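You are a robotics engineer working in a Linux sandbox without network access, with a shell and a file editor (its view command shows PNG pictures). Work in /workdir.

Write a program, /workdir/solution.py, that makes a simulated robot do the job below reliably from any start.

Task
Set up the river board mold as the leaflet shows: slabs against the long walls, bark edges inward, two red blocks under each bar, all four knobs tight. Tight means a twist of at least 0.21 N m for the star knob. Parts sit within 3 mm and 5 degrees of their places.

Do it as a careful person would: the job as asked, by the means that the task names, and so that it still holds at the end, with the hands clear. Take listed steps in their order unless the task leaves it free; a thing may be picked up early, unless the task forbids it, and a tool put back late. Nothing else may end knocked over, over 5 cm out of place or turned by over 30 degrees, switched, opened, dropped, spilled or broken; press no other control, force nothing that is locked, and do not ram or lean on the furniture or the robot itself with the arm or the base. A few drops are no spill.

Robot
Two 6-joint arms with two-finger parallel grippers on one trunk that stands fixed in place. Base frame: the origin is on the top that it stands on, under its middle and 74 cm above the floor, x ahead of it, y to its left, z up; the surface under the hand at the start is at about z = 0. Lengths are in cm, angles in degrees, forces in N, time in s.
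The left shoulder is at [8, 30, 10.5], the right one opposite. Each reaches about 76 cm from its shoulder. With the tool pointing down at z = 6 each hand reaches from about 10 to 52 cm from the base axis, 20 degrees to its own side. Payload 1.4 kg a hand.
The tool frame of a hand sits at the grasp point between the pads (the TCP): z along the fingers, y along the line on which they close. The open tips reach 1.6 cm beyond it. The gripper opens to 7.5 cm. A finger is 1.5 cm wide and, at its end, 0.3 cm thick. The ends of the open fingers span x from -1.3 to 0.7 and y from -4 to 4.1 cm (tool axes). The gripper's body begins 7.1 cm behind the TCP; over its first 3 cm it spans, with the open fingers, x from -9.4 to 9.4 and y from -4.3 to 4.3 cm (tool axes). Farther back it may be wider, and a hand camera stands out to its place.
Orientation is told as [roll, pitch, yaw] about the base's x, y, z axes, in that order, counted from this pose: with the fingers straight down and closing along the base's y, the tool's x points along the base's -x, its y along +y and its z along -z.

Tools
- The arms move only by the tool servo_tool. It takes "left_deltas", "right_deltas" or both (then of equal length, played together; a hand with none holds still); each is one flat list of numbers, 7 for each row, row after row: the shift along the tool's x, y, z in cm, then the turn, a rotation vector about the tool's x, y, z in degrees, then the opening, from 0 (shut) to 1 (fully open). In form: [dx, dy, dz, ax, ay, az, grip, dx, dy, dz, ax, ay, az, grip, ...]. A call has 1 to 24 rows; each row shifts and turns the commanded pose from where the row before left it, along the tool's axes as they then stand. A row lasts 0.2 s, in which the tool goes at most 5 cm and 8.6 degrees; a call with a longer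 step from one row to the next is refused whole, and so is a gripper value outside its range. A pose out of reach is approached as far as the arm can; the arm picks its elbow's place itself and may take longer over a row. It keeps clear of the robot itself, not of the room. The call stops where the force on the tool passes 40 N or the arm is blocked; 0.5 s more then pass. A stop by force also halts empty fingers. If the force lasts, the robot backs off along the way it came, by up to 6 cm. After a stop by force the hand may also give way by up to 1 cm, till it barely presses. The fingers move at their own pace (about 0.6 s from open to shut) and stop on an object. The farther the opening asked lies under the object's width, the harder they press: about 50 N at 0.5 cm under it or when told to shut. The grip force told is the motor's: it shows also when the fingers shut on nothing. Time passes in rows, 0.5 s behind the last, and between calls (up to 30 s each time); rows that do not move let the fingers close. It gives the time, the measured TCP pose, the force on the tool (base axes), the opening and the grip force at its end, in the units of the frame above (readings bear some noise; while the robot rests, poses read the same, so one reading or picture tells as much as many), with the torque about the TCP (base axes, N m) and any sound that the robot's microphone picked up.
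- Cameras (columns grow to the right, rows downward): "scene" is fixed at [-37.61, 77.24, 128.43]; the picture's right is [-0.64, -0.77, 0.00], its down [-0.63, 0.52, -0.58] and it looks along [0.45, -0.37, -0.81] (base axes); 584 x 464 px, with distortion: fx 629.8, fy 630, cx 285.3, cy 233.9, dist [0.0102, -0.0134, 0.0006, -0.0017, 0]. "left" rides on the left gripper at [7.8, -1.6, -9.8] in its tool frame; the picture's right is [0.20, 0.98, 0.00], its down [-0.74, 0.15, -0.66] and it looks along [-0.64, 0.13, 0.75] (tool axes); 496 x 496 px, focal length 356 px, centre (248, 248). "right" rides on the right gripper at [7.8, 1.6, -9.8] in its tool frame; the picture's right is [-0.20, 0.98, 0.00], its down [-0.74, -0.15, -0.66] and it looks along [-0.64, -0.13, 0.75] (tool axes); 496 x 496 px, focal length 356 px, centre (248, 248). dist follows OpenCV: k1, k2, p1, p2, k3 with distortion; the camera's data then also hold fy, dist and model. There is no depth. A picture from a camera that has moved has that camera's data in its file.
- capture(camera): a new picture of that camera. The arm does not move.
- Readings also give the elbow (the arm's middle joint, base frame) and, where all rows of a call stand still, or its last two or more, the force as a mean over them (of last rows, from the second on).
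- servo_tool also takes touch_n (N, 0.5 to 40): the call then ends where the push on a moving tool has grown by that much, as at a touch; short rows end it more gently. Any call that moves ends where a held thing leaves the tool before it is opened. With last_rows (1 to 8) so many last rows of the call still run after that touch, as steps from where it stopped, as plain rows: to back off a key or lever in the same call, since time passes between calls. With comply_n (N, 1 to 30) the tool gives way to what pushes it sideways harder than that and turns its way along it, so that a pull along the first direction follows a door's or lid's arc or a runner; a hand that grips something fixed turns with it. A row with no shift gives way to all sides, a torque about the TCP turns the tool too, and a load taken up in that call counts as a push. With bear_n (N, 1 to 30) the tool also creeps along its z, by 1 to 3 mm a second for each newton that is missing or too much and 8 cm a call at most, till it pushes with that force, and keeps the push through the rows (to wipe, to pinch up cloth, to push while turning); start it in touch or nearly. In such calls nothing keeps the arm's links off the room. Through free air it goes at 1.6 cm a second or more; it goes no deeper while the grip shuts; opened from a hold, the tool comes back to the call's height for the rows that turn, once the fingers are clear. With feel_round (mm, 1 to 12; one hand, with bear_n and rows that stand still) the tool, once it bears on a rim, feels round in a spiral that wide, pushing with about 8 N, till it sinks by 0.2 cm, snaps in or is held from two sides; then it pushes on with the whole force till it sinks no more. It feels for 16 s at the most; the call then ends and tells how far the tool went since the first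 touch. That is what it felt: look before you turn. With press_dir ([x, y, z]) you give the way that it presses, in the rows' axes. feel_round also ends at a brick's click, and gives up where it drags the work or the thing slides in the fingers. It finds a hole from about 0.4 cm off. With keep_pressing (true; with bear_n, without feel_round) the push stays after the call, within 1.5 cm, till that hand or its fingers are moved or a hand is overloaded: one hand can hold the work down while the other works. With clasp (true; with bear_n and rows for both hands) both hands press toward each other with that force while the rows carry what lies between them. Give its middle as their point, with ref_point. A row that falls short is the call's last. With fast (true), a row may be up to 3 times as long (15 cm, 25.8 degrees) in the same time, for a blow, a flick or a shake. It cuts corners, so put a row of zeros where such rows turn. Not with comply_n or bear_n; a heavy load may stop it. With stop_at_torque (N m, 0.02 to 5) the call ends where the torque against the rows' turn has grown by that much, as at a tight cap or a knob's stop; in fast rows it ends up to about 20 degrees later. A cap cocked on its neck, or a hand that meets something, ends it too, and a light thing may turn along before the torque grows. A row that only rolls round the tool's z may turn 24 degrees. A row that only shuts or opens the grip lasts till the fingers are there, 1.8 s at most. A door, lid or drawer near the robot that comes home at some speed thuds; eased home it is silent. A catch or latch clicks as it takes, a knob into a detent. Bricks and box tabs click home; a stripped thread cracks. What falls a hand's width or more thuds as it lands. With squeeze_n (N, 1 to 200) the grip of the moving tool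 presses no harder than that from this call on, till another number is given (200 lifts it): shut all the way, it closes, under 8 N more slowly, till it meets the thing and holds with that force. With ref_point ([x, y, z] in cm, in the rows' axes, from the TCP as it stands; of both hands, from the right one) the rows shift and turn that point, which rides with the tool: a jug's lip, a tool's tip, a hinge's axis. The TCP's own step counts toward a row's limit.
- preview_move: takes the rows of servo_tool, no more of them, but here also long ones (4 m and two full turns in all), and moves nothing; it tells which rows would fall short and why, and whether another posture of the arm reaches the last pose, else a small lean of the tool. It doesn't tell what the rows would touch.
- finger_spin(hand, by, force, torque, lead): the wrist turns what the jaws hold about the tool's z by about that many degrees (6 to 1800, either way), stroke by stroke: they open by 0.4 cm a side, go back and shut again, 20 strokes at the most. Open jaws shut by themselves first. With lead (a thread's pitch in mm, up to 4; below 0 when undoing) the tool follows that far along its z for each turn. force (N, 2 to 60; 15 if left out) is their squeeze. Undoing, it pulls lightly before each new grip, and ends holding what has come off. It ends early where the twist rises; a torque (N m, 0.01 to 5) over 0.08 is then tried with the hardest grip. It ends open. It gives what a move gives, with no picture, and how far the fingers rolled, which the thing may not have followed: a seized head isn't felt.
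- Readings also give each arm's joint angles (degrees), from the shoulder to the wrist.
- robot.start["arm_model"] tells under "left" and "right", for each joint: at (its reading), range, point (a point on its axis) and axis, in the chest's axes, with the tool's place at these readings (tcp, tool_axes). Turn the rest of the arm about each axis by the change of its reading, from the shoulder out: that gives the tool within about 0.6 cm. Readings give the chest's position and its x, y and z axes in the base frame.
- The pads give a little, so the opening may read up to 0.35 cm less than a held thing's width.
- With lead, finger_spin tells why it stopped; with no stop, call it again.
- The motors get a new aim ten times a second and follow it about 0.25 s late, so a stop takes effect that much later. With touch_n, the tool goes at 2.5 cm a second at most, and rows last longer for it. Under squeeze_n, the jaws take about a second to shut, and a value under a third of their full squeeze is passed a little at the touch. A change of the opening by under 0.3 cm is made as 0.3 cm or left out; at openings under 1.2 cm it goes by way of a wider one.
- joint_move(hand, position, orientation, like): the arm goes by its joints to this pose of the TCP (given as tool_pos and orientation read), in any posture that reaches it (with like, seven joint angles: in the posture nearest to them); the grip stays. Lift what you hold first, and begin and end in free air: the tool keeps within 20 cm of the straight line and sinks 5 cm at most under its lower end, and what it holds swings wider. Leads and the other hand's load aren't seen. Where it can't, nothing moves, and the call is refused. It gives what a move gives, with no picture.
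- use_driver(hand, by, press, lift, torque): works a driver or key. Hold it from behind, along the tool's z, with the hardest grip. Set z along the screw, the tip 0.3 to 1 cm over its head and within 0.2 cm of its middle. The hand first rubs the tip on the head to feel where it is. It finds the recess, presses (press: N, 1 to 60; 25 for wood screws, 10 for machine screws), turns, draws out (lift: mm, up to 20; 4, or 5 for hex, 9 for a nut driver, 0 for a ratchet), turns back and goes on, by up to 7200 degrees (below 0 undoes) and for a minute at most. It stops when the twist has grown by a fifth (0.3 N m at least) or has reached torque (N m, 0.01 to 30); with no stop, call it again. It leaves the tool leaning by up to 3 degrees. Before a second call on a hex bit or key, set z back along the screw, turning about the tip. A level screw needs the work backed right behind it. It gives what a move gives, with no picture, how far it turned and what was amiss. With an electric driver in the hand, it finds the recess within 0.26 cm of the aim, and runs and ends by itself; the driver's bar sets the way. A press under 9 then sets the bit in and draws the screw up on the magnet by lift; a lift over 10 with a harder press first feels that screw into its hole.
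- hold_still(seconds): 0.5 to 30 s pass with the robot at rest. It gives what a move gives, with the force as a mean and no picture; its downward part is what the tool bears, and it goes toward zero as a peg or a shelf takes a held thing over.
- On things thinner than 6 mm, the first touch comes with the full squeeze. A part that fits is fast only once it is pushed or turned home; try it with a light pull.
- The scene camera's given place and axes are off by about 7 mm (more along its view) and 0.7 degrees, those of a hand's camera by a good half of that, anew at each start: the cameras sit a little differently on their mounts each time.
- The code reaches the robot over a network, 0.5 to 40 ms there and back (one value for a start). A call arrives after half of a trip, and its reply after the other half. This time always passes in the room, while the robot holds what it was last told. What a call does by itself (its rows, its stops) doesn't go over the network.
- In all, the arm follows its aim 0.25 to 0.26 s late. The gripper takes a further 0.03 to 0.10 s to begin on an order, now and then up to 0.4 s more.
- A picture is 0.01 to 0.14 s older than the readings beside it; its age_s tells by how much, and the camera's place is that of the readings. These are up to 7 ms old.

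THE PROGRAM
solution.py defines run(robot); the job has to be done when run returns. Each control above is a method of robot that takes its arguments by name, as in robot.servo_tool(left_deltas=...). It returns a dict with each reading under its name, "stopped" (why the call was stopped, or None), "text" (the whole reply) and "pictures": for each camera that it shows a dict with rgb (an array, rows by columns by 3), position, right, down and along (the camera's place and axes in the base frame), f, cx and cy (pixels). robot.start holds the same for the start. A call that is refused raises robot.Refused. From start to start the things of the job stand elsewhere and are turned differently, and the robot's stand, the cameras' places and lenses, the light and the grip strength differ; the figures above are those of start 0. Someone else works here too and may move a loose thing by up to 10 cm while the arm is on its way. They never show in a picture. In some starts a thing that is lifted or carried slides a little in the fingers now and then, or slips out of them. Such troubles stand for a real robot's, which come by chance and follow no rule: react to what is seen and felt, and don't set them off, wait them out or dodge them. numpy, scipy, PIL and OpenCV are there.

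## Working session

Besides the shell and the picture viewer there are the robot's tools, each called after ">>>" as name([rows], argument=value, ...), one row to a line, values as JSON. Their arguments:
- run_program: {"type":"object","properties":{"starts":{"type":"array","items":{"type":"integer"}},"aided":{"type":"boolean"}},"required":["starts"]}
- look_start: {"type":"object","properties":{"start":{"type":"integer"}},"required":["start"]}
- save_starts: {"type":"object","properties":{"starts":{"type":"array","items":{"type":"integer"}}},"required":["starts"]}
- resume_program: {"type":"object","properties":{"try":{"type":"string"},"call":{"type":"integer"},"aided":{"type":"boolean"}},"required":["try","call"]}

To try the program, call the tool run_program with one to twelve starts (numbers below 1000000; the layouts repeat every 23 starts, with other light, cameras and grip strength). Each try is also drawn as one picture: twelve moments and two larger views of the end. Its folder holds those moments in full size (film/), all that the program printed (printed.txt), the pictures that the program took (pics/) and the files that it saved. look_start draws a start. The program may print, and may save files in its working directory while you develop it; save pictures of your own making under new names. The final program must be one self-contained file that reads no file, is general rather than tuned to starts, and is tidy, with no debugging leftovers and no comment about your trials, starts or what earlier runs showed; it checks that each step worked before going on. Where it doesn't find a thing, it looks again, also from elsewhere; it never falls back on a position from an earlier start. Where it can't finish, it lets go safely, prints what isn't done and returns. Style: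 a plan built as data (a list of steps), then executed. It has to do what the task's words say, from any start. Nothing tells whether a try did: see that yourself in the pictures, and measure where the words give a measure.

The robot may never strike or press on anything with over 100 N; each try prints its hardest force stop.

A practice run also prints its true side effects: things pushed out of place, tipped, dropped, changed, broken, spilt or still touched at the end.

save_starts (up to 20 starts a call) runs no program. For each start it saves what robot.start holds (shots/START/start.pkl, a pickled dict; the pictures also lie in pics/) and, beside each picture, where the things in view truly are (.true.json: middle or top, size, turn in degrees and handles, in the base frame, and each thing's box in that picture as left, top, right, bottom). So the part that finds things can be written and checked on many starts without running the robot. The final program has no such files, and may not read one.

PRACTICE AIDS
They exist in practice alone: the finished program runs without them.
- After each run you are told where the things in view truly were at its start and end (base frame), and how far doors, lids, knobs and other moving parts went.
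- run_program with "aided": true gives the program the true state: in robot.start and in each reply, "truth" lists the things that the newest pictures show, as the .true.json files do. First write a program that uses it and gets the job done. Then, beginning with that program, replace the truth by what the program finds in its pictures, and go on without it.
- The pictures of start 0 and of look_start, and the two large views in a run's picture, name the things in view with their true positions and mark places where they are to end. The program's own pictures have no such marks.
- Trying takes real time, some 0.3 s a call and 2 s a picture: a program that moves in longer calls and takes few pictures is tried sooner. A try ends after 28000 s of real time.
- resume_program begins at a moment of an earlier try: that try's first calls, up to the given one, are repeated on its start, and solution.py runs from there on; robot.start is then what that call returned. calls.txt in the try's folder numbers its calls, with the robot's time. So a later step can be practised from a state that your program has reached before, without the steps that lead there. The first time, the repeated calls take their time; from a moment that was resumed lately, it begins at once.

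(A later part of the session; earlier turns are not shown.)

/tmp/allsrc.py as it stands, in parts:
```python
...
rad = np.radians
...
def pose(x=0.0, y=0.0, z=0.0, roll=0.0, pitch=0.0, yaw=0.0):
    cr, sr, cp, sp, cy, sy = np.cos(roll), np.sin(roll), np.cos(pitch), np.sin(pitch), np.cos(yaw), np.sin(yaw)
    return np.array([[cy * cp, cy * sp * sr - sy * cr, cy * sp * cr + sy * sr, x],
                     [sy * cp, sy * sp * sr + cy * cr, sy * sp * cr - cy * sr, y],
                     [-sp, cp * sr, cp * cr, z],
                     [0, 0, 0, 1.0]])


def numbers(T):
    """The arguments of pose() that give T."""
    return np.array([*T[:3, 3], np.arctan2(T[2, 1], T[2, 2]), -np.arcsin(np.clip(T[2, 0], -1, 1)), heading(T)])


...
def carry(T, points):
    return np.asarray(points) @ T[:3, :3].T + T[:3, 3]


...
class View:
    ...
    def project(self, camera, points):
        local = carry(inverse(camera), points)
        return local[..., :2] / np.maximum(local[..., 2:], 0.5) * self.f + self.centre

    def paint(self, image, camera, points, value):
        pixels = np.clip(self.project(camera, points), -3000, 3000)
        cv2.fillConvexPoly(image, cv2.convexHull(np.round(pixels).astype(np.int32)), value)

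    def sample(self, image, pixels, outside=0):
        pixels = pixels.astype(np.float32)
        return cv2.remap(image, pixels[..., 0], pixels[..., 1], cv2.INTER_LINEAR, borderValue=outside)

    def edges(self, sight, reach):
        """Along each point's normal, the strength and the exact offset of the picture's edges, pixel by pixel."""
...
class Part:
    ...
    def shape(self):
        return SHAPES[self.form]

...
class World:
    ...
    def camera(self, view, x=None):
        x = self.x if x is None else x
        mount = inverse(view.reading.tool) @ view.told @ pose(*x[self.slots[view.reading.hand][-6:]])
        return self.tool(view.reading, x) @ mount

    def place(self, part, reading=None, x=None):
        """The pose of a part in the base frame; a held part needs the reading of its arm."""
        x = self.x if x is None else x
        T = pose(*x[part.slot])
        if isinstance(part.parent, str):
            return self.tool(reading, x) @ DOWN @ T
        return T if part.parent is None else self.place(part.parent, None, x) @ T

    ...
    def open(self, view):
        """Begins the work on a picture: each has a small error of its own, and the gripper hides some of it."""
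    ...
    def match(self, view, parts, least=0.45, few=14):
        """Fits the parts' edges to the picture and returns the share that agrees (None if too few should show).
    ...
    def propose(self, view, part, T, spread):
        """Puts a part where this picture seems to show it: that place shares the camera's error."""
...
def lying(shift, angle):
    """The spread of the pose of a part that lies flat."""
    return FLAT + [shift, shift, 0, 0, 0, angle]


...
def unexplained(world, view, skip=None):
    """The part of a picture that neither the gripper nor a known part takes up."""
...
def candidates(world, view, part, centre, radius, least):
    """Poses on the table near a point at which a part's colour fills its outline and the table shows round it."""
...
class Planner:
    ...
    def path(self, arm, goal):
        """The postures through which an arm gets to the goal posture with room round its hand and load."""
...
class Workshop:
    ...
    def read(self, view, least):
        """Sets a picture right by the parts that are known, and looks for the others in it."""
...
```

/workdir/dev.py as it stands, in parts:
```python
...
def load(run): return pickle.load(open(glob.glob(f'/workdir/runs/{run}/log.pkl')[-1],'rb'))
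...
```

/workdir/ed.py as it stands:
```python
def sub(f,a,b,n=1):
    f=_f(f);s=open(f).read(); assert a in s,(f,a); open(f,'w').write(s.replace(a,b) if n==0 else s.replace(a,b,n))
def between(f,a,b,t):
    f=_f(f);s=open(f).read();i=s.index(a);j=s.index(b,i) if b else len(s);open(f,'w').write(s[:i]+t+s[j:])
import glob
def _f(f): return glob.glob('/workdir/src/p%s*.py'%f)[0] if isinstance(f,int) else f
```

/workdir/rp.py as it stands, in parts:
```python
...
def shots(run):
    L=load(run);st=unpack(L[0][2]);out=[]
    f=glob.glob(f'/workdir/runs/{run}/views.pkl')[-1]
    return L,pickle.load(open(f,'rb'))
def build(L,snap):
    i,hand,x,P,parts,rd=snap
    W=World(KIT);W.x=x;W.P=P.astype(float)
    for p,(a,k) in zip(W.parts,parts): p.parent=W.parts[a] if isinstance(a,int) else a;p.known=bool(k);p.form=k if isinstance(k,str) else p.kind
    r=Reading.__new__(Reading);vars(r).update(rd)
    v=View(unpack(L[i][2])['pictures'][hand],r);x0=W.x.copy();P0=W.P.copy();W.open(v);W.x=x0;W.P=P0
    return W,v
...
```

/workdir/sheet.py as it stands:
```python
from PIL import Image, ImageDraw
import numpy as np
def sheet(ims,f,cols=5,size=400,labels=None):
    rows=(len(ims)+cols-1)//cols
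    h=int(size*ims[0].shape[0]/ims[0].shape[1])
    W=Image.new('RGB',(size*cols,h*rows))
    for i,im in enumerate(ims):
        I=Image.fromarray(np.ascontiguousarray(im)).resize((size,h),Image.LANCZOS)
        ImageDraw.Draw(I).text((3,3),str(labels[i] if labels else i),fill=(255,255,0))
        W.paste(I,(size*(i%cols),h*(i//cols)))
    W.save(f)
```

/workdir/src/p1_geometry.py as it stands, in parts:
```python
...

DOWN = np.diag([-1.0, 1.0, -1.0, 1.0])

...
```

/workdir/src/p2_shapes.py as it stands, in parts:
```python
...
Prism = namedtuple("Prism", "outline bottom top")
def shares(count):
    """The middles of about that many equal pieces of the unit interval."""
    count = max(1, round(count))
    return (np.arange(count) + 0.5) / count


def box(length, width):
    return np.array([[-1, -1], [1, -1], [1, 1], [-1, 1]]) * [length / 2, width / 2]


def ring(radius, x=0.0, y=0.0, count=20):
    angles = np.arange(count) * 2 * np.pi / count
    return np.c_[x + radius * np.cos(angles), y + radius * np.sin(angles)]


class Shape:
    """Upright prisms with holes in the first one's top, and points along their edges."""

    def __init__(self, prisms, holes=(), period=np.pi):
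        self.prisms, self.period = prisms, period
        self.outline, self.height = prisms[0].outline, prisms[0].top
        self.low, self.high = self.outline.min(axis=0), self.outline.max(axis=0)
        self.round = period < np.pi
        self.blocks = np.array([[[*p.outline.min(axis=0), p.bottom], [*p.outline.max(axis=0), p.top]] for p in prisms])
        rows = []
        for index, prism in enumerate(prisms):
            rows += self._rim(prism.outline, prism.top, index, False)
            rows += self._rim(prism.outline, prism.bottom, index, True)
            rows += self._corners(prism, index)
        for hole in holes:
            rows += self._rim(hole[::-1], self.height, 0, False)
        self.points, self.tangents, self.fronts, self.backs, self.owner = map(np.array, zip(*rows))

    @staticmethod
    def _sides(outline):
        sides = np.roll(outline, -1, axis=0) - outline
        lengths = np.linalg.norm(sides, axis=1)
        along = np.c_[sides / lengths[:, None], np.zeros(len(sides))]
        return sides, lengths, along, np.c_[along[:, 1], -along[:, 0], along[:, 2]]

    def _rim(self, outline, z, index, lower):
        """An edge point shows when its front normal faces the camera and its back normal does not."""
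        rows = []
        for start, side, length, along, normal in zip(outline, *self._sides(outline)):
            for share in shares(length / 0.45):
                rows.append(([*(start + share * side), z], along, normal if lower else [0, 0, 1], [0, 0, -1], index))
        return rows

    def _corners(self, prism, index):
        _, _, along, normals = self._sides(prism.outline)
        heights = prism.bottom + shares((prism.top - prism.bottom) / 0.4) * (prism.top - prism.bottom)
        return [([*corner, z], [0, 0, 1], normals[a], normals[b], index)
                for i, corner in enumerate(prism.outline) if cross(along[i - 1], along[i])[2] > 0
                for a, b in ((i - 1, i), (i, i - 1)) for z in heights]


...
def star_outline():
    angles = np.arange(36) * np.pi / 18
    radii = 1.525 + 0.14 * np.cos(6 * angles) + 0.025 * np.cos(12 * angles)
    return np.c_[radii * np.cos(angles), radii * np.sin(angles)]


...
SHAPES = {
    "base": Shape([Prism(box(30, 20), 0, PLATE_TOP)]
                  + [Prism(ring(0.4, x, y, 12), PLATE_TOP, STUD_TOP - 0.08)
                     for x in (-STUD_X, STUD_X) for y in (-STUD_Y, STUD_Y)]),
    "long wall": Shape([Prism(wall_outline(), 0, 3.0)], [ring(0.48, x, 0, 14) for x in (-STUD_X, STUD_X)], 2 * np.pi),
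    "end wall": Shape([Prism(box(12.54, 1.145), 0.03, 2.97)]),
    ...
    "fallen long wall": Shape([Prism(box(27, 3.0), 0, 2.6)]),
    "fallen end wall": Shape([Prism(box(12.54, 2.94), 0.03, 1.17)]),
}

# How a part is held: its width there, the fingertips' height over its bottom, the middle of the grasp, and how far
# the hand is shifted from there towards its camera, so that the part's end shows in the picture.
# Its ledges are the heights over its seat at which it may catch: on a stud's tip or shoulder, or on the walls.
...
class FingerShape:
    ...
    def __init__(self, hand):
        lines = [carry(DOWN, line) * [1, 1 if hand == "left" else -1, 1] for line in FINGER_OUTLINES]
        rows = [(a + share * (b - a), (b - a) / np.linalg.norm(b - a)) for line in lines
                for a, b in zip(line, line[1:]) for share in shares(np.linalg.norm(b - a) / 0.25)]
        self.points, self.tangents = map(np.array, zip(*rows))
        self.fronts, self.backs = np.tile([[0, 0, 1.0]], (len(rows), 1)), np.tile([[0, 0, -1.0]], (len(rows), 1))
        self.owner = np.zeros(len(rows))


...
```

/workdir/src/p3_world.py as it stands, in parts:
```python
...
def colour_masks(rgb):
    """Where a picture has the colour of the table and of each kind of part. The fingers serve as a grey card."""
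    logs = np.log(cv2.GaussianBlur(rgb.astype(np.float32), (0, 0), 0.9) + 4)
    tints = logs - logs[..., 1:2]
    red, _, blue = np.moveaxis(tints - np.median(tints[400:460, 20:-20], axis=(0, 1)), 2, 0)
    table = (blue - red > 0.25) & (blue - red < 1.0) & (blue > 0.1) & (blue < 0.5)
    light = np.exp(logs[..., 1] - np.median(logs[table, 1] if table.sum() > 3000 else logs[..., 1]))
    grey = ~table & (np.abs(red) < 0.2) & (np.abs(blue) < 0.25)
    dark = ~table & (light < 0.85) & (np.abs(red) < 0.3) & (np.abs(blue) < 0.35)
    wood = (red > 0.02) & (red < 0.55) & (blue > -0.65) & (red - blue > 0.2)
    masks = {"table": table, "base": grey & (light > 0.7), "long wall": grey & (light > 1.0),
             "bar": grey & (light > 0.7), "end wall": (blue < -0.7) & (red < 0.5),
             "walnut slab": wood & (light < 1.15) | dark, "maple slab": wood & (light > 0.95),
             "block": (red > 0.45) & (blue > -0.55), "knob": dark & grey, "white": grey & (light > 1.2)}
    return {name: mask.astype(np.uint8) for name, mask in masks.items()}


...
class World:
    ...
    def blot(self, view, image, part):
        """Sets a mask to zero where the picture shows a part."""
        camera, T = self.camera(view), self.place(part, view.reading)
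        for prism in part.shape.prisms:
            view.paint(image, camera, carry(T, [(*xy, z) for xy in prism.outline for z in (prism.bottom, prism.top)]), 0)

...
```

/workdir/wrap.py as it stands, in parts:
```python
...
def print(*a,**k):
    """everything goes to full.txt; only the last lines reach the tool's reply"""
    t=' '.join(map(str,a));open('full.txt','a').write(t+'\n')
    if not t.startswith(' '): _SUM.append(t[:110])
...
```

```bash
cd /workdir && cat t32.py; cat t22.py; cat dev.py; ls runs | tail -30
```

```text
"""offline routing of all parts after the survey"""
from t22 import *
def first_state(run): return min(int(f.split('_')[-1][:-4]) for f in glob.glob(f'/workdir/runs/{run}/state_*.pkl'))
def sim(run):
    S=offline(run,first_state(run));W=S.world;P=S.planner;out=[];t=time.time()
    if int(run[:3])<34: [a.narrow_limits() for a in S.arms.values()]
    for step in [s for s in PLAN if 'once more' not in s.name]:
        parts=[p for p in W.parts if p.kind in step.kinds];todo=list(parts);free=list(range(len(step.seats)));fails=0
        while todo and fails<len(todo):
            todo.sort(key=S.remoteness);part=todo[fails]
            if not part.known: out.append('?'+part.kind);todo.remove(part);continue
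            try:
                s=''
                for _ in range(4):
                    take,i,stop=P.route(part,[step.seats[k] for k in free]);s+=take.arm.hand[0]
                    if i is None: W.put(part,None,stop,0)
                    else:
                        seat=step.seats[free.pop(i)]
                        if 'slab' in part.kind: seat=seat@pose(y=SLAB_GAP)
                        if part.kind=='knob': s+='%d'%round(np.degrees(P.stroke(part,seat)[1])/60)
                        W.put(part,W.base,seat,0);break
                else: raise Trouble('loop')
                out.append(s);todo.remove(part);fails=0
            except Trouble as e: out.append('!%s%s'%(part.kind,numbers(W.place(part))[[0,1,5]]));fails+=1
        out.append('|')
    print(run,' '.join(out),'%.0fs'%(time.time()-t),flush=True)
if __name__=='__main__':
    for r in sys.argv[1:]: sim(r)
from dev import *
import zlib
def offline(run,n):
    g=dict(globals());g['RESUME']=None;src=open('wrap.py').read();exec(src[src.index('_BASE=[0]'):src.index('if RESUME:')].replace('_pk','pickle'),g)
    return g['restore'](None,open(glob.glob(f'/workdir/runs/{run}/state_{n}.pkl')[-1],'rb').read())
if __name__=='__main__':
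    S=offline('015_start3',237);W=S.world;P=S.planner;part=W.parts[4];print(part.kind,numbers(W.place(part)),numbers(W.place(W.base)))
    print(len(P.takes(part)))
    for seat in PLAN[2].seats:
        for g in grasps(part,0):
            T=W.place(W.base)@seat@g;_,q,room=S.left.reckon(T)
            print(P.seat_ease(part,g,seat)[0],np.degrees(q),P.hand_clearance(S.left,T,3.67+.6,part))
import sys,pickle,glob,time,json
import numpy as np
np.set_printoptions(precision=2,suppress=True,linewidth=220)
_src=''.join(open(f).read() for f in sorted(glob.glob('/workdir/src/p*.py')))
open('/tmp/allsrc.py','w').write(_src)
exec(compile(_src,'/tmp/allsrc.py','exec'))
from sheet import sheet
def overlay(W,view,parts=None,s=2):
    im=cv2.resize(view.rgb,None,fx=s,fy=s,interpolation=cv2.INTER_CUBIC)
    m=cv2.resize(view.clear,None,fx=s,fy=s)==0; im[m]=(im[m]*0.8+[0,0,40]).astype('uint8')
    parts=parts if parts is not None else W.in_view(view)
    if parts:
        S=W.sight(view,parts)
        if len(S.pixels):
            st,off=view.edges(S,4)
            ok=((st>0.25)&(np.abs(off)<1.3)).any(1)
            for p,o in zip(S.pixels,ok): cv2.circle(im,tuple(int(v*16) for v in (p+0.5)*s-0.5),12*s//2+4,(0,255,0) if o else (255,0,255),-1,cv2.LINE_AA,4)
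    return im
def truth_pose(t):
    n=t['name'];x,y,z=t['centre'];a=rad(t['yaw'])
    k={'mold base':'base','long white wall':'long wall','yellow end wall':'end wall','clamp bar':'bar','dark walnut slab':'walnut slab','pale maple slab':'maple slab','red block':'block','star knob':'knob'}.get(n)
    if k in('end wall','bar'): a+=np.pi/2
    if k=='knob': a+=np.pi/6
    return k,pose(x,y,t['foot_top_z'][0],0,0,a)

def unpack(r):
    if isinstance(r,dict) and r.get('pictures'): r=dict(r,pictures={k:dict(p,rgb=cv2.imdecode(p['rgb'],1)) for k,p in r['pictures'].items()})
    return r
def load(run): return pickle.load(open(glob.glob(f'/workdir/runs/{run}/log.pkl')[-1],'rb'))
class EndOfLog(BaseException): pass
class Replay:
    class Refused(Exception): pass
    def __init__(s,run,strict=True): s.log=load(run);s.start=unpack(s.log[0][2]);s.i=0;s.strict=strict
    def __getattr__(s,name):
        def f(**k):
            s.i+=1
            if s.i>=len(s.log) or s.log[s.i][0]!=name: raise EndOfLog(f'{s.i} {name}')
            r=s.log[s.i][2]
            if isinstance(r,str): raise s.Refused(r)
            return unpack(r)
        return f
def views_of(run):
    L=load(run);st=unpack(L[0][2]);K={h:Chain(st,h) for h in('left','right')};last=st;V=[]
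    for n,k,r in L[1:]:
        if n=='capture':
            h=k['camera'];V.append(View(unpack(r)['pictures'][h],Reading(last,h,K[h]) if h in K else None))
        elif isinstance(r,dict) and 'left_tool_pos' in r: last=r
    return st,V
def truths(s):
    T={}
    for f in glob.glob(f'/workdir/shots/{s%23}/pics/*.true.json'):
        for t in json.load(open(f))['things']: T[(t['name'],tuple(t['centre']))]=t
    return [a for a in map(truth_pose,T.values()) if a[0]]
def checkpoint(*a): pass
def TRU(*a): return ''
def FINAL(*a): pass
032_start54
033_start50
034_start58
034_start59
034_start60
034_start61
034_start62
034_start63
034_start64
034_start65
034_start66
034_start67
034_start68
034_start77
035_start100
035_start69
035_start70
035_start71
035_start72
035_start73
035_start74
035_start75
035_start76
035_start78
035_start79
035_start80
036_start0
036_start1
036_start3
036_start6
```

```bash
cd /workdir && cp -r src src_bak5 && (timeout 550 python3 t32.py 035_start69 035_start70 035_start71 035_start72 035_start73 035_start74 035_start75 035_start76 035_start78 035_start79 035_start80 035_start100 > /tmp/a.txt 2>&1 &) ; timeout 550 python3 t32.py 034_start58 034_start59 034_start60 034_start61 034_start62 034_start63 034_start64 034_start65 034_start66 034_start67 034_start68 2>&1 | cut -c1-170; sleep 15; cut -c1-170 /tmp/a.txt
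```

```text
034_start58 l ll | l l | l ll | rl l rl rl | l l | l3 l3 rl3 rl3 | 13s
034_start59 l ll | l l | l ll | rl l l rl | l rl | l3 l3 rl3 rl3 | 12s
034_start60 l ll | l ll | l l | l l l l | l l | rl3 l3 ll3 rl3 | 9s
034_start61 l ll | l l | l rl | l rl rl rl | l l | l3 l3 rl3 rl3 | 13s
034_start62 l ll | l ll | l ll | l l l rl | l l | l3 l3 ll3 rl3 | 11s
034_start63 l ll | l l | l ll | l l rl rl | l l | l3 rl3 ll3 rl3 | 12s
034_start64 l ll | l l | l l | ll l rl rl | l l | l3 l3 rl3 rl3 | 13s
034_start65 l l | l l | l l | l l rl rl | l l | l3 l3 ll3 rl3 | 11s
034_start66 l l | l l | l l | l l l rl | l l | ll3 rl3 ll3 rl3 | 12s
034_start67 l ll | l l | l ll | l l l rl | l l | rl3 l3 l3 ll3 | 12s
034_start68 l ll | l ll | l ll | l l rl rl | l l | l3 l3 rl3 rl3 | 13s
035_start69 l ll | l l | l ll | l l rl rl | l l | l3 l3 l3 rl3 | 11s
035_start70 l l | l l | l l | l l ll rl | l l | l3 rl3 ll3 rl3 | 12s
035_start71 l ll | l l | l l | l l rl rl | l l | l3 l3 ll3 ll3 | 12s
035_start72 l ll | l l | l l | l l rl rl | l l | l3 l3 l3 l3 | 10s
035_start73 l l | l ll | l l | l l l rl | l l | rl3 ll3 ll3 rl3 | 11s
035_start74 l l | l ll | l l | l l rl rl | l l | l3 rl3 ll3 ll3 | 12s
035_start75 l ll | l ll | l ll | l l l rl | l l | l3 l3 l3 ll3 | 10s
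035_start76 l ll | l l | l l | l l rl rl | l l | l3 l3 l3 rl3 | 11s
035_start78 l ll | l l | l ll | l l l rl | l l | l3 rl3 ll3 rl3 | 12s
035_start79 l ll | l l | l ll | l l l rl | l l | l3 l3 l3 rl3 | 10s
035_start80 l l | l l | l l | l l rl rl | l l | l3 l3 rl3 ll3 | 12s
035_start100 l ll | l l | l l | ll l l l | l l | l3 ll2 l3 rl1 | 11s
```

```bash
cd /workdir && cat rp.py; grep -n -E "NOT FOUND|tilt|pic " runs/036_start1/full.txt | awk '/tilt/{print last; print} {last=$0}' | head -30; cat sheet.py
```

```text
"""usage: rp.py RUN i j k : overlays of pictures i j k (numbers among the captures) using the logged estimate"""
from dev import *
import zlib
def shots(run):
    L=load(run);st=unpack(L[0][2]);out=[]
    f=glob.glob(f'/workdir/runs/{run}/views.pkl')[-1]
    return L,pickle.load(open(f,'rb'))
def build(L,snap):
    i,hand,x,P,parts,rd=snap
    W=World(KIT);W.x=x;W.P=P.astype(float)
    for p,(a,k) in zip(W.parts,parts): p.parent=W.parts[a] if isinstance(a,int) else a;p.known=bool(k);p.form=k if isinstance(k,str) else p.kind
    r=Reading.__new__(Reading);vars(r).update(rd)
    v=View(unpack(L[i][2])['pictures'][hand],r);x0=W.x.copy();P0=W.P.copy();W.open(v);W.x=x0;W.P=P0
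    return W,v
if __name__=='__main__':
    L,S=shots(sys.argv[1]);print(len(S),[(k,s[0]) for k,s in enumerate(S)] if len(sys.argv)<3 else '')
    ims=[];ks=[int(a) for a in sys.argv[2:]]
    for k in ks: W,v=build(L,S[k]);ims.append(overlay(W,v))
    if ims: sheet(ims,'view/a.png',cols=min(3,len(ims)),size=992 if len(ims)==1 else 800 if len(ims)==2 else 620,labels=ks)
39:    [pic 25]
40:end h8 v2/-65 fallen tilt 90
56:    [pic 30]
57:end h7 v0/44 end wa tilt 0
127:    [pic 78]
128:map h6 v2/-28 NOT FO tilt 0
141:    [pic 82]
142:blo h7 v0/79 block tilt 94
153:    [pic 85]
154:end h7 v0/-53 fallen tilt 90
from PIL import Image, ImageDraw
import numpy as np
def sheet(ims,f,cols=5,size=400,labels=None):
    rows=(len(ims)+cols-1)//cols
    h=int(size*ims[0].shape[0]/ims[0].shape[1])
    W=Image.new('RGB',(size*cols,h*rows))
    for i,im in enumerate(ims):
        I=Image.fromarray(np.ascontiguousarray(im)).resize((size,h),Image.LANCZOS)
        ImageDraw.Draw(I).text((3,3),str(labels[i] if labels else i),fill=(255,255,0))
        W.paste(I,(size*(i%cols),h*(i//cols)))
    W.save(f)
```

```bash
cd /workdir && cat > t70.py <<'E'
from rp import *
L,S=shots('036_start1')
T=pose(13.1,6.7,yaw=rad(153));ims=[];lab=[]
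for k in range(33,79):
    W,v=build(L,S[k]);part=next(p for p in W.parts if p.kind=='maple slab')
    px=v.project(W.camera(v),carry(T,part.shape.points))
    vis=(v.sample(v.clear,px[None])>0).mean()
    if vis>0.6:
        c=candidates(W,v,part,W.camera(v)[:2,3],38,0.3)
        core=part.shape.points[(part.shape.points[:,2]==1.8)]*[.7,.5,1]
        pc=v.project(W.camera(v),carry(T,core))[None]
        print(k,'%.2f'%vis,'col %.2f'%v.sample(v.colours['maple slab'],pc).mean(),'free %.2f'%v.sample(unexplained(W,v,part),pc).mean(),[numbers(t)[[0,1,5]] for t in c],len(candidates(W,v,part,W.camera(v)[:2,3],38,0.62)))
        for t in c[:1]:
            for yaw in(0,np.pi):
                x,P=W.x.copy(),W.P.copy();W.propose(v,part,t@pose(yaw=yaw),lying(.6,rad(2.5)));print('    ',W.match(v,[part]));W.x,W.P=x,P
        im=v.rgb.copy();m=v.colours['maple slab']>0
        ims+=[im,np.where(m[...,None],[255,0,0],im).astype('uint8')];lab+=[k,k]
sheet(ims[:6],'view/a.png',cols=4,size=400,labels=lab)
E
python3 t70.py
```

```text
33 0.75 col 0.00 free 0.61 [] 0
34 0.80 col 0.06 free 0.97 [] 0
35 0.74 col 0.07 free 0.86 [] 0
48 0.77 col 0.00 free 0.87 [] 0
```

View /workdir/view/a.png

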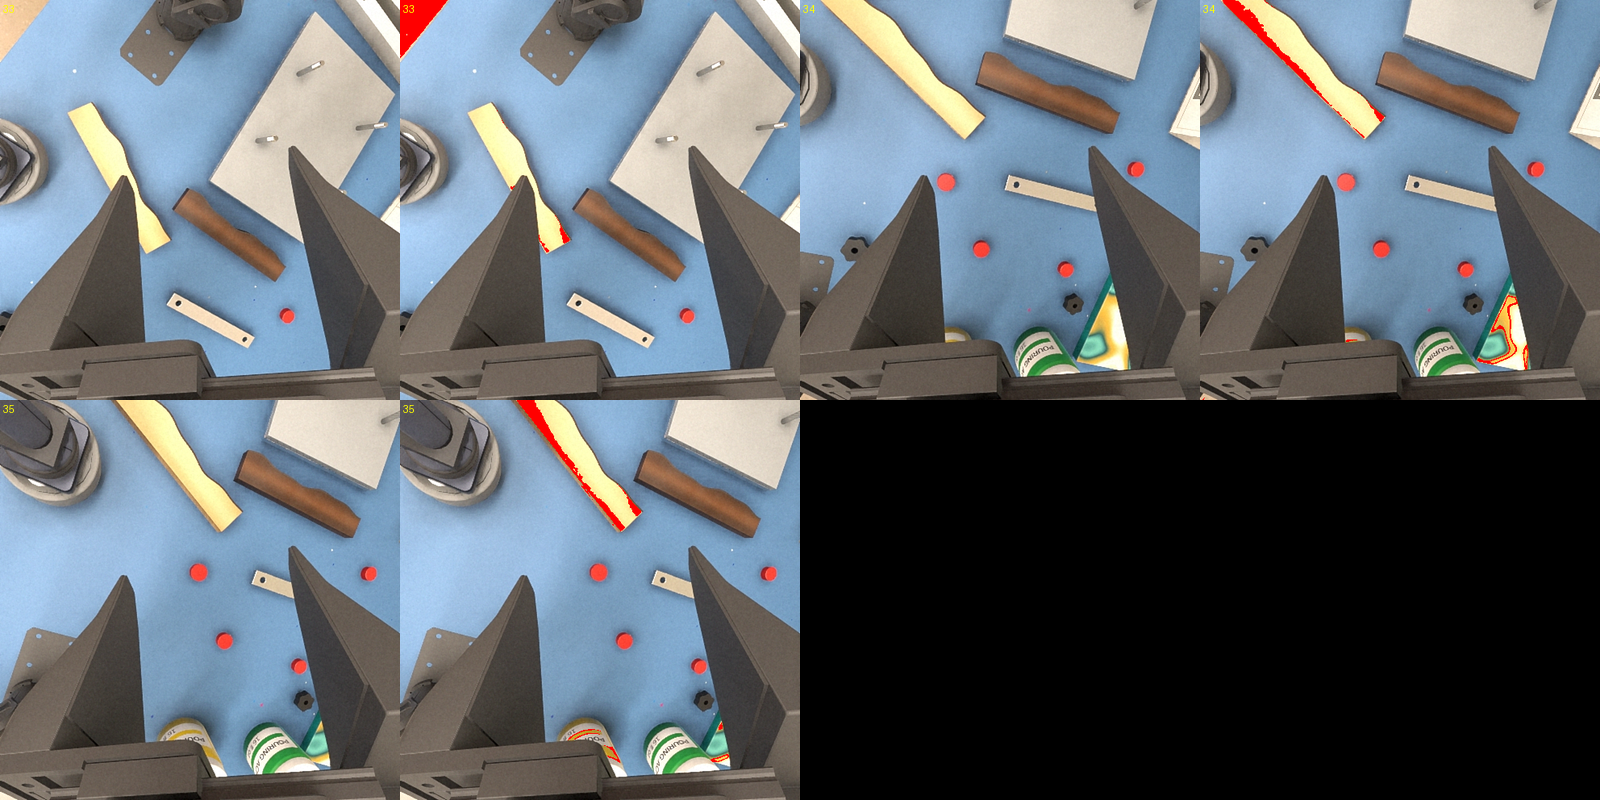

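```bash
cd /workdir && cat > t71.py <<'E'
"""collect the core pixels of every loose part in the survey pictures"""
from rp import *
import os,zlib
out=[]
runs=[os.path.basename(r) for r in sorted(glob.glob('runs/03[0-6]_*')) if os.path.exists(r+'/views.pkl')]
for run in runs:
    try: L,S=shots(run)
    except Exception: continue
    if len(S)<24 or L[0][2].get('time_s',0)>1: continue
    Wf,_=build(L,S[23])
    for k in range(22):
        W,v=build(L,S[k]);W.x=Wf.x.copy();W.x[W.glance]=0
        for p,q in zip(W.parts,Wf.parts): p.parent,p.known,p.form=q.parent if not isinstance(q.parent,Part) else W.base,q.known,q.form
        W.open(v)
        sm=cv2.GaussianBlur(v.rgb.astype(np.float32),(0,0),0.9);logs=np.log(sm+4);tints=logs-logs[...,1:2];card=np.median(tints[400:460,20:-20],axis=(0,1))
        tb=np.median(logs[v.colours['table']>0,1])
        for p in W.parts:
            if not p.known or p.parent is not None: continue
            s=p.shape;core=s.points[(s.points[:,2]==s.height)&(s.owner==0)]*[.7,.35,1] if p.kind!='knob' else s.points[(s.points[:,2]==s.height)][:36]*[.6,.6,1]
            px=v.project(W.camera(v),carry(W.place(p),core))[None];ok=v.sample(v.clear,px)[0]>0
            if ok.mean()>0.7:
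                out.append((run,k,p.kind,v.sample(sm,px)[0][ok],card,tb,v.sample(v.colours[p.kind],px)[0][ok].mean()))
pickle.dump(out,open('/tmp/cores.pkl','wb'))
for kind in sorted({o[2] for o in out}):
    c=np.array([o[-1] for o in out if o[2]==kind]);print(kind,len(c),'<0.6: %.3f'%(c<.6).mean(),'<0.85: %.3f'%(c<.85).mean())
E
timeout 570 python3 t71.py
```

```text
bar 522 <0.6: 0.002 <0.85: 0.004
base 168 <0.6: 0.000 <0.85: 0.000
block 899 <0.6: 0.012 <0.85: 0.013
end wall 361 <0.6: 0.025 <0.85: 0.044
knob 752 <0.6: 0.013 <0.85: 0.015
long wall 341 <0.6: 0.003 <0.85: 0.021
maple slab 286 <0.6: 0.024 <0.85: 0.028
walnut slab 241 <0.6: 0.000 <0.85: 0.037
```

```bash
cd /workdir && cat > t72.py <<'E'
import pickle,numpy as np
np.set_printoptions(precision=2,suppress=True,linewidth=200)
O=pickle.load(open('/tmp/cores.pkl','rb'))
for kind in('maple slab','end wall','long wall','walnut slab','knob','bar'):
    print(kind)
    for run,k,kd,px,card,tb,c in [o for o in O if o[2]==kind and o[-1]<.8][:9]:
        m=np.median(px,0);l=np.log(m+4);t=l-l[1]-card
        print('  ',run,k,'%.2f'%c,m.round(),'tint',t[[0,2]],'card',card[[0,2]],'light %.2f'%np.exp(l[1]-tb))
for kind in sorted({o[2] for o in O}):
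    T=[]
    for run,k,kd,px,card,tb,c in [o for o in O if o[2]==kind]:
        m=np.median(px,0);l=np.log(m+4);t=l-l[1]-card;T.append([t[0],t[2],np.exp(l[1]-tb),m.max()>248])
    T=np.array(T);print(kind,'clipped %.2f'%T[:,3].mean(),*[np.percentile(T[:,i],[2,10,50,90,98]) for i in range(3)])
print(np.percentile([o[4] for o in O],[0,5,50,95,100],axis=0).T)
E
python3 t72.py
```

```text
maple slab
   034_start64 13 0.39 [254. 234. 164.] tint [ 0.01 -0.29] card [ 0.07 -0.06] light 1.55
   034_start64 15 0.42 [254. 234. 156.] tint [-0.   -0.32] card [ 0.09 -0.08] light 1.42
   034_start64 17 0.00 [255. 249. 179.] tint [-0.07 -0.25] card [ 0.09 -0.08] light 1.55
   034_start64 18 0.00 [255. 254. 177.] tint [-0.1  -0.27] card [ 0.1  -0.08] light 1.45
   034_start77 13 0.71 [255. 225. 140.] tint [ 0.05 -0.32] card [ 0.07 -0.14] light 1.43
   035_start79 11 0.19 [255. 251. 173.] tint [-0.03 -0.29] card [ 0.04 -0.08] light 1.54
   036_start1 18 0.00 [254. 236. 155.] tint [-0.04 -0.29] card [ 0.11 -0.11] light 1.47
   036_start1 19 0.16 [254. 237. 158.] tint [-0.03 -0.29] card [ 0.1 -0.1] light 1.46
end wall
   030_start48 12 0.41 [87. 81. 62.] tint [ 0.12 -0.25] card [-0.05 -0.01] light 0.61
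   030_start51 12 0.65 [211. 167.  55.] tint [ 0.2  -1.02] card [ 0.03 -0.05] light 1.37
   030_start55 12 0.75 [172. 144.  50.] tint [ 0.22 -0.97] card [-0.04 -0.04] light 1.38
   034_start60 12 0.65 [202. 157.  56.] tint [ 0.21 -0.99] card [0.04 0.01] light 1.43
   034_start63 4 0.52 [194. 153.  49.] tint [ 0.2  -1.03] card [ 0.03 -0.05] light 1.37
   034_start63 9 0.76 [206. 162.  42.] tint [ 0.22 -1.25] card [ 0.01 -0.04] light 1.51
   034_start64 8 0.00 [235. 206. 100.] tint [ 0.  -0.5] card [ 0.13 -0.2 ] light 1.88
   034_start77 3 0.73 [255. 232.  96.] tint [ 0.08 -0.78] card [ 0.01 -0.08] light 1.63
   034_start77 8 0.58 [255. 245.  99.] tint [-0.02 -0.71] card [ 0.06 -0.17] light 1.73
long wall
   030_start46 1 0.73 [183. 180. 162.] tint [-0.03  0.04] card [ 0.05 -0.14] light 1.71
   030_start46 2 0.61 [145. 148. 142.] tint [-0.07  0.07] card [ 0.05 -0.12] light 1.18
   030_start46 3 0.64 [236. 236. 216.] tint [-0.04  0.04] card [ 0.05 -0.12] light 1.77
   030_start46 6 0.58 [220. 215. 187.] tint [-0.03  0.  ] card [ 0.05 -0.14] light 2.09
   030_start46 7 0.65 [227. 225. 203.] tint [-0.02  0.03] card [ 0.03 -0.13] light 2.08
   030_start46 12 0.66 [182. 177. 154.] tint [-0.02 -0.02] card [ 0.04 -0.12] light 1.27
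walnut slab
   035_start100 11 0.69 [131.  95.  78.] tint [ 0.27 -0.03] card [ 0.05 -0.15] light 0.70
   035_start100 12 0.71 [105.  79.  56.] tint [ 0.22 -0.19] card [ 0.05 -0.15] light 0.51
   035_start100 13 0.74 [126.  99.  83.] tint [ 0.15 -0.04] card [ 0.08 -0.13] light 0.67
   035_start100 14 0.63 [116.  92.  70.] tint [ 0.14 -0.12] card [ 0.09 -0.13] light 0.68
   035_start100 15 0.78 [107.  74.  56.] tint [ 0.27 -0.14] card [ 0.08 -0.12] light 0.55
   035_start100 16 0.61 [113.  91.  74.] tint [ 0.12 -0.08] card [ 0.09 -0.12] light 0.65
   035_start100 17 0.75 [126.  93.  69.] tint [ 0.21 -0.17] card [ 0.08 -0.12] light 0.59
knob
   030_start49 11 0.54 [48. 48. 49.] tint [-0.01  0.02] card [-0.01 -0.01] light 0.42
   030_start49 15 0.44 [60. 76. 94.] tint [-0.16  0.18] card [-0.07  0.02] light 0.57
   030_start49 16 0.42 [ 69.  98. 131.] tint [-0.27  0.25] card [-0.07  0.02] light 0.74
   030_start49 17 0.39 [ 69.  95. 123.] tint [-0.25  0.24] card [-0.05  0.01] light 0.70
   030_start49 18 0.39 [ 61.  85. 111.] tint [-0.26  0.24] card [-0.06  0.01] light 0.61
   030_start49 19 0.42 [66. 82. 92.] tint [-0.14  0.09] card [-0.07  0.02] light 0.58
   030_start57 15 0.67 [89. 86. 80.] tint [-0.02  0.03] card [ 0.05 -0.1 ] light 0.85
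   035_start70 4 0.56 [45. 47. 46.] tint [-0.02 -0.02] card [-0.02 -0.01] light 0.42
   035_start70 8 0.44 [52. 54. 53.] tint [-0.07  0.13] card [ 0.04 -0.13] light 0.50
bar
   034_start66 12 0.77 [163. 154. 143.] tint [ 0.05 -0.11] card [0.   0.04] light 1.26
   035_start75 9 0.00 [145. 136. 116.] tint [ 0.18 -0.28] card [-0.11  0.12] light 1.27
bar clipped 0.02 [-0.03 -0.01  0.01  0.06  0.1 ] [-0.17 -0.11 -0.07  0.01  0.04] [1.11 1.15 1.27 1.63 2.02]
base clipped 0.00 [-0.05 -0.05 -0.03  0.01  0.04] [-0.09 -0.04  0.01  0.04  0.06] [1.14 1.21 1.34 1.49 1.55]
block clipped 0.16 [0.53 0.69 1.23 1.33 1.38] [-0.25 -0.18 -0.12 -0.    0.01] [0.39 0.41 0.46 0.88 1.02]
end wall clipped 0.08 [0.07 0.17 0.22 0.24 0.31] [-1.79 -1.71 -1.52 -1.03 -0.76] [1.22 1.34 1.53 1.77 1.87]
knob clipped 0.00 [-0.04 -0.03 -0.01  0.02  0.07] [-0.1  -0.03  0.01  0.04  0.07] [0.35 0.4  0.46 0.69 0.79]
long wall clipped 0.11 [-0.07 -0.04 -0.    0.04  0.11] [-0.17 -0.07 -0.02  0.02  0.09] [1.64 1.73 1.92 2.27 2.4 ]
maple slab clipped 0.13 [0.01 0.12 0.17 0.21 0.25] [-0.49 -0.44 -0.38 -0.32 -0.29] [1.15 1.23 1.42 1.56 1.63]
walnut slab clipped 0.00 [0.18 0.22 0.29 0.32 0.35] [-0.33 -0.3  -0.25 -0.13 -0.09] [0.49 0.54 0.6  0.75 0.84]
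[[-0.17 -0.04  0.04  0.1   0.15]
 [ 0.    0.    0.    0.    0.  ]
 [-0.23 -0.14 -0.07  0.03  0.16]]
```

```bash
cd /workdir && python3 - <<'E'
from ed import *
sub(3,"""    table = (blue - red > 0.25)""","""    red = np.where(rgb[..., 0] > 250, np.maximum(red, -0.4 * blue), red)
    table = (blue - red > 0.25)""")
sub(3,'''    """Where a picture has the colour of the table and of each kind of part. The fingers serve as a grey card."""''','''    """Where a picture has the colour of the table and of each kind of part.

    The fingers serve as a grey card. Where bright light clips the red, it is guessed from the lack of blue.
    """''')
E
python3 t70.py; cat t68.py; grep -h -E "Trouble with|SLID" runs/02[4-9]*/full.txt runs/03[0-5]*/full.txt | cut -c1-70 | sed 's/\[.*//' | sort | uniq -c | sort -rn | head -30
```

```text
33 0.75 col 0.80 free 0.61 [array([13.52,  6.43,  2.72]), array([32.07,  8.88,  0.  ]), array([32.07, 32.33,  0.14])] 1
     0.9046730993230632
     0.6505365529107099
34 0.80 col 0.95 free 0.97 [array([14.14,  5.57,  2.65]), array([32.34,  8.72,  0.  ]), array([33.39, 15.72,  0.07])] 1
     0.9391244108333379
     0.6002484716563008
35 0.74 col 0.82 free 0.86 [array([14.06,  5.62,  2.65]), array([32.26,  8.77,  0.  ]), array([33.31, 15.77,  0.07]), array([ 15.81, -19.23,   2.02])] 1
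     0.9590555027268506
     0.7163393256887097
48 0.77 col 0.78 free 0.87 [array([13.22,  6.09,  2.65]), array([32.47,  9.24,  0.  ]), array([32.47, 26.74,  0.14])] 1
     1.0
     0.6268341412189444
"""slips: when and where"""
from dev import *
for f in sorted(glob.glob('runs/02[678]_*')+glob.glob('runs/03[0-9]_*')):
    try: L=load(f[5:])
    except Exception: continue
    t0=0;t1=0;w=0;p0=0;n0=0
    for i,(n,k,r) in enumerate(L):
        if not isinstance(r,dict) or n!='servo_tool': continue
        h='left' if 'left_deltas' in k else 'right'
        if 'squeeze_n' in k and k['squeeze_n']>10 and k[h+'_deltas'][-1]==0 and r[h+'_grip_width']>.8 and (t0 is None or r['time_s']-t1>0): t0=r['time_s'];p0=np.array(r[h+'_tool_pos']);w=r[h+'_grip_width'];n0+=1;t1=t0
        if r['stopped'] and 'left the tool' in r['stopped']:
            p=np.array(r[h+'_tool_pos']);print(f[5:],i,h,'grasp#%d w %.1f after %.1fs'%(n0,w,r['time_s']-t0),'from',p0,'at',p)
     35 Trouble with the block: the block is off its place
     22 Trouble with the end wall: the end wall could not be taken
     20 Trouble with the long wall: no way to stand the long wall up was found
     12 Trouble with the block: the block does not get down to its place
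      9 Trouble with the block: the block could not be taken
      8 Trouble with the maple slab: no way to carry the maple slab was found
      8 Trouble with the end wall: no way to carry the end wall was found
      5 Trouble with the maple slab: the left arm was stopped: stopped in row 
      5 Trouble with the knob: the knob does not take to its thread
      5 Trouble with the end wall: the end wall does not go in
      5 Trouble with the block: no way to carry the block was found
      4 SLID end wall 
      2 Trouble with the maple slab: the maple slab has caught on an end wall
      2 Trouble with the long wall: the long wall is off its place
      2 Trouble with the knob: the knob does not show in the fingers
      2 Trouble with the end wall: the end wall does not show in the fingers
      2 SLID long wall 
      1 Trouble with the long wall: the long wall does not go in
      1 Trouble with the long wall: the left arm was stopped: stopped in row 8
      1 Trouble with the long wall: the left arm was stopped: stopped in row 6
      1 Trouble with the long wall: the left arm was stopped: stopped in row 5
      1 Trouble with the long wall: the left arm was stopped: stopped in row 4
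      1 Trouble with the long wall: the left arm was stopped: stopped in row 1
      1 Trouble with the knob: the left arm was stopped: stopped in row 2 (lef
      1 Trouble with the end wall: the left arm was stopped: stopped in row 6 
      1 Trouble with the end wall: the left arm was stopped: stopped in row 5 
      1 Trouble with the end wall: the left arm was stopped: stopped in row 4 
      1 Trouble with the end wall: the left arm was stopped: stopped in row 2 
      1 Trouble with the end wall: the left arm was stopped: stopped in row 1 
      1 Trouble with the end wall: the end wall is off its place
```

```bash
cd /workdir && timeout 500 python3 t68.py | cut -c1-140; ls runs | grep -E "^0(2[678]|3[0-5])" | wc -l
```

```text
027_start21 51 left grasp#0 w 0.0 after 95.7s from 0 at [33.01 36.13 11.04]
027_start4 404 left grasp#0 w 0.0 after 516.8s from 0 at [ 43.68 -11.5   12.49]
028_start43 518 left grasp#14 w 2.8 after 1.7s from [19.2  77.19  2.34] at [19.32 77.34  4.47]
030_start55 296 left grasp#8 w 3.8 after 2.2s from [28.22  5.15  2.16] at [28.38  5.12 10.5 ]
034_start60 691 left grasp#15 w 2.1 after 3.6s from [34.56 62.68  2.37] at [36.58 52.52 11.82]
034_start67 86 left grasp#2 w 2.6 after 2.2s from [30.32 49.03  2.25] at [29.52 50.79  8.71]
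034_start77 56 left grasp#1 w 2.6 after 2.4s from [27.49 46.84  2.41] at [27.32 46.68 11.76]
035_start75 280 left grasp#8 w 3.6 after 1.1s from [38.09  1.68  2.22] at [37.94  1.86  4.19]
035_start78 261 left grasp#8 w 3.7 after 2.3s from [28.07  5.04  2.21] at [28.22  4.96 12.07]
035_start78 504 left grasp#16 w 2.1 after 1.4s from [21.39 61.03  1.94] at [21.38 60.95  3.82]
55
```

```bash
cd /workdir && cat ed.py && grep -n "\.prisms\|\.outline\b" src/p[3-8]*.py && python3 - <<'E'
from ed import *
between(2,'class Shape:','    @staticmethod','''class Shape:
    """Prisms with holes in the first one's top, tipped as they rest, and points along their edges.

    An edge point shows when its front normal faces the camera and its back normal does not.
    """

    def __init__(self, prisms, holes=(), period=np.pi, rest=pose()):
        self.period, self.round = period, period < np.pi
        self.hulls = [carry(rest, [(*xy, z) for xy in p.outline for z in (p.bottom, p.top)]) for p in prisms]
        self.blocks = np.array([[hull.min(axis=0), hull.max(axis=0)] for hull in self.hulls])
        self.low, self.high, self.height = self.blocks[0, 0, :2], self.blocks[0, 1, :2], self.blocks[0, 1, 2]
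        rows = []
        for index, prism in enumerate(prisms):
            rows += self._rim(prism.outline, prism.top, index, UP)
            rows += self._rim(prism.outline, prism.bottom, index, -UP)
            rows += self._corners(prism, index)
        for hole in holes:
            rows += self._rim(hole[::-1], prisms[0].top, 0, UP)
        rows = [(carry(rest, point), *np.array(vectors) @ rest[:3, :3].T, index) for point, *vectors, index in rows]
        rows = [row for row in rows if row[2][2] > -0.99 and row[3][2] < 0.99]
        self.points, self.tangents, self.fronts, self.backs, self.owner = map(np.array, zip(*rows))

''')
between(2,'    def _rim(','    def _corners','''    def _rim(self, outline, z, index, face):
        return [([*(start + share * side), z], along, front, back, index)
                for start, side, length, along, normal in zip(outline, *self._sides(outline))
                for share in shares(length / 0.45) for front, back in ((face, -face), (normal, face))]

''')
sub(2,"return [([*corner, z], [0, 0, 1], normals[a]","return [([*corner, z], UP, normals[a]")
sub(1,"DOWN = np.diag([-1.0, 1.0, -1.0, 1.0])","UP = np.array([0.0, 0.0, 1.0])\nDOWN = np.diag([-1.0, 1.0, -1.0, 1.0])")
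sub(2,"np.tile([[0, 0, 1.0]], (len(rows), 1)), np.tile([[0, 0, -1.0]], (len(rows), 1))","np.tile(UP, (len(rows), 1)), np.tile(-UP, (len(rows), 1))")
sub(2,'''    "fallen end wall": Shape([Prism(box(12.54, 2.94), 0.03, 1.17)]),
''','''    "fallen end wall": Shape([Prism(box(12.54, 2.94), 0.03, 1.17)]),
    "fallen block": Shape([Prism(ring(1.16, count=48), -0.56, 0.56)], rest=pose(z=1.2, roll=np.pi / 2)),
    "fallen knob": Shape([Prism(star_outline(), -0.62, 0.62), Prism(ring(0.75), -1.27, -0.62)], period=2 * np.pi,
                         rest=pose(z=1.48, roll=np.pi / 2)),
''')
sub(3,'''        for prism in part.shape.prisms:
            view.paint(image, camera, carry(T, [(*xy, z) for xy in prism.outline for z in (prism.bottom, prism.top)]), 0)''','''        for hull in part.shape.hulls:
            view.paint(image, camera, carry(T, hull), 0)''')
E
cat > t73.py <<'E'
from dev import *
old={};exec(open('src_bak5/p1_geometry.py').read()+open('src_bak5/p2_shapes.py').read(),old)
for k,s in old['SHAPES'].items():
    n=SHAPES[k];print(k,all(np.array_equal(getattr(s,a),getattr(n,a)) for a in('points','tangents','fronts','backs','owner')+(('blocks','low','high','height') if 'fingers' not in k else ())),end='; ')
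print({k:len(s.points) for k,s in SHAPES.items()})
E
python3 t73.py; for r in 0 1 3 6; do grep -E "tilt|pic " runs/036_start$r/full.txt | awk '/tilt/{print last, $0} {last=$0}' | grep -v "tilt 0" | sed "s/^/$r /"; done
```

```text
def sub(f,a,b,n=1):
    f=_f(f);s=open(f).read(); assert a in s,(f,a); open(f,'w').write(s.replace(a,b) if n==0 else s.replace(a,b,n))
def between(f,a,b,t):
    f=_f(f);s=open(f).read();i=s.index(a);j=s.index(b,i) if b else len(s);open(f,'w').write(s[:i]+t+s[j:])
import glob
def _f(f): return glob.glob('/workdir/src/p%s*.py'%f)[0] if isinstance(f,int) else f
src/p3_world.py:176:        for prism in part.shape.prisms:
src/p3_world.py:177:            view.paint(image, camera, carry(T, [(*xy, z) for xy in prism.outline for z in (prism.bottom, prism.top)]), 0)
base True; long wall True; end wall True; walnut slab True; maple slab True; block True; bar True; knob True; fallen long wall True; fallen end wall True; left fingers True; right fingers True; {'base': 1836, 'long wall': 436, 'end wall': 180, 'walnut slab': 440, 'maple slab': 426, 'block': 384, 'bar': 216, 'knob': 192, 'fallen long wall': 316, 'fallen end wall': 164, 'fallen block': 452, 'fallen knob': 380, 'left fingers': 109, 'right fingers': 109}
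0     [pic 73] kno h6 v3/5 NOT FO tilt 90
1     [pic 25] end h8 v2/-65 fallen tilt 90
1     [pic 82] blo h7 v0/79 block tilt 94
1     [pic 85] end h7 v0/-53 fallen tilt 90
3     [pic 26] end h7 v0/43 fallen tilt 90
3     [pic 32] end h7 v2/-75 fallen tilt 90
3     [pic 76] kno h7 v2/24 knob tilt 90
```

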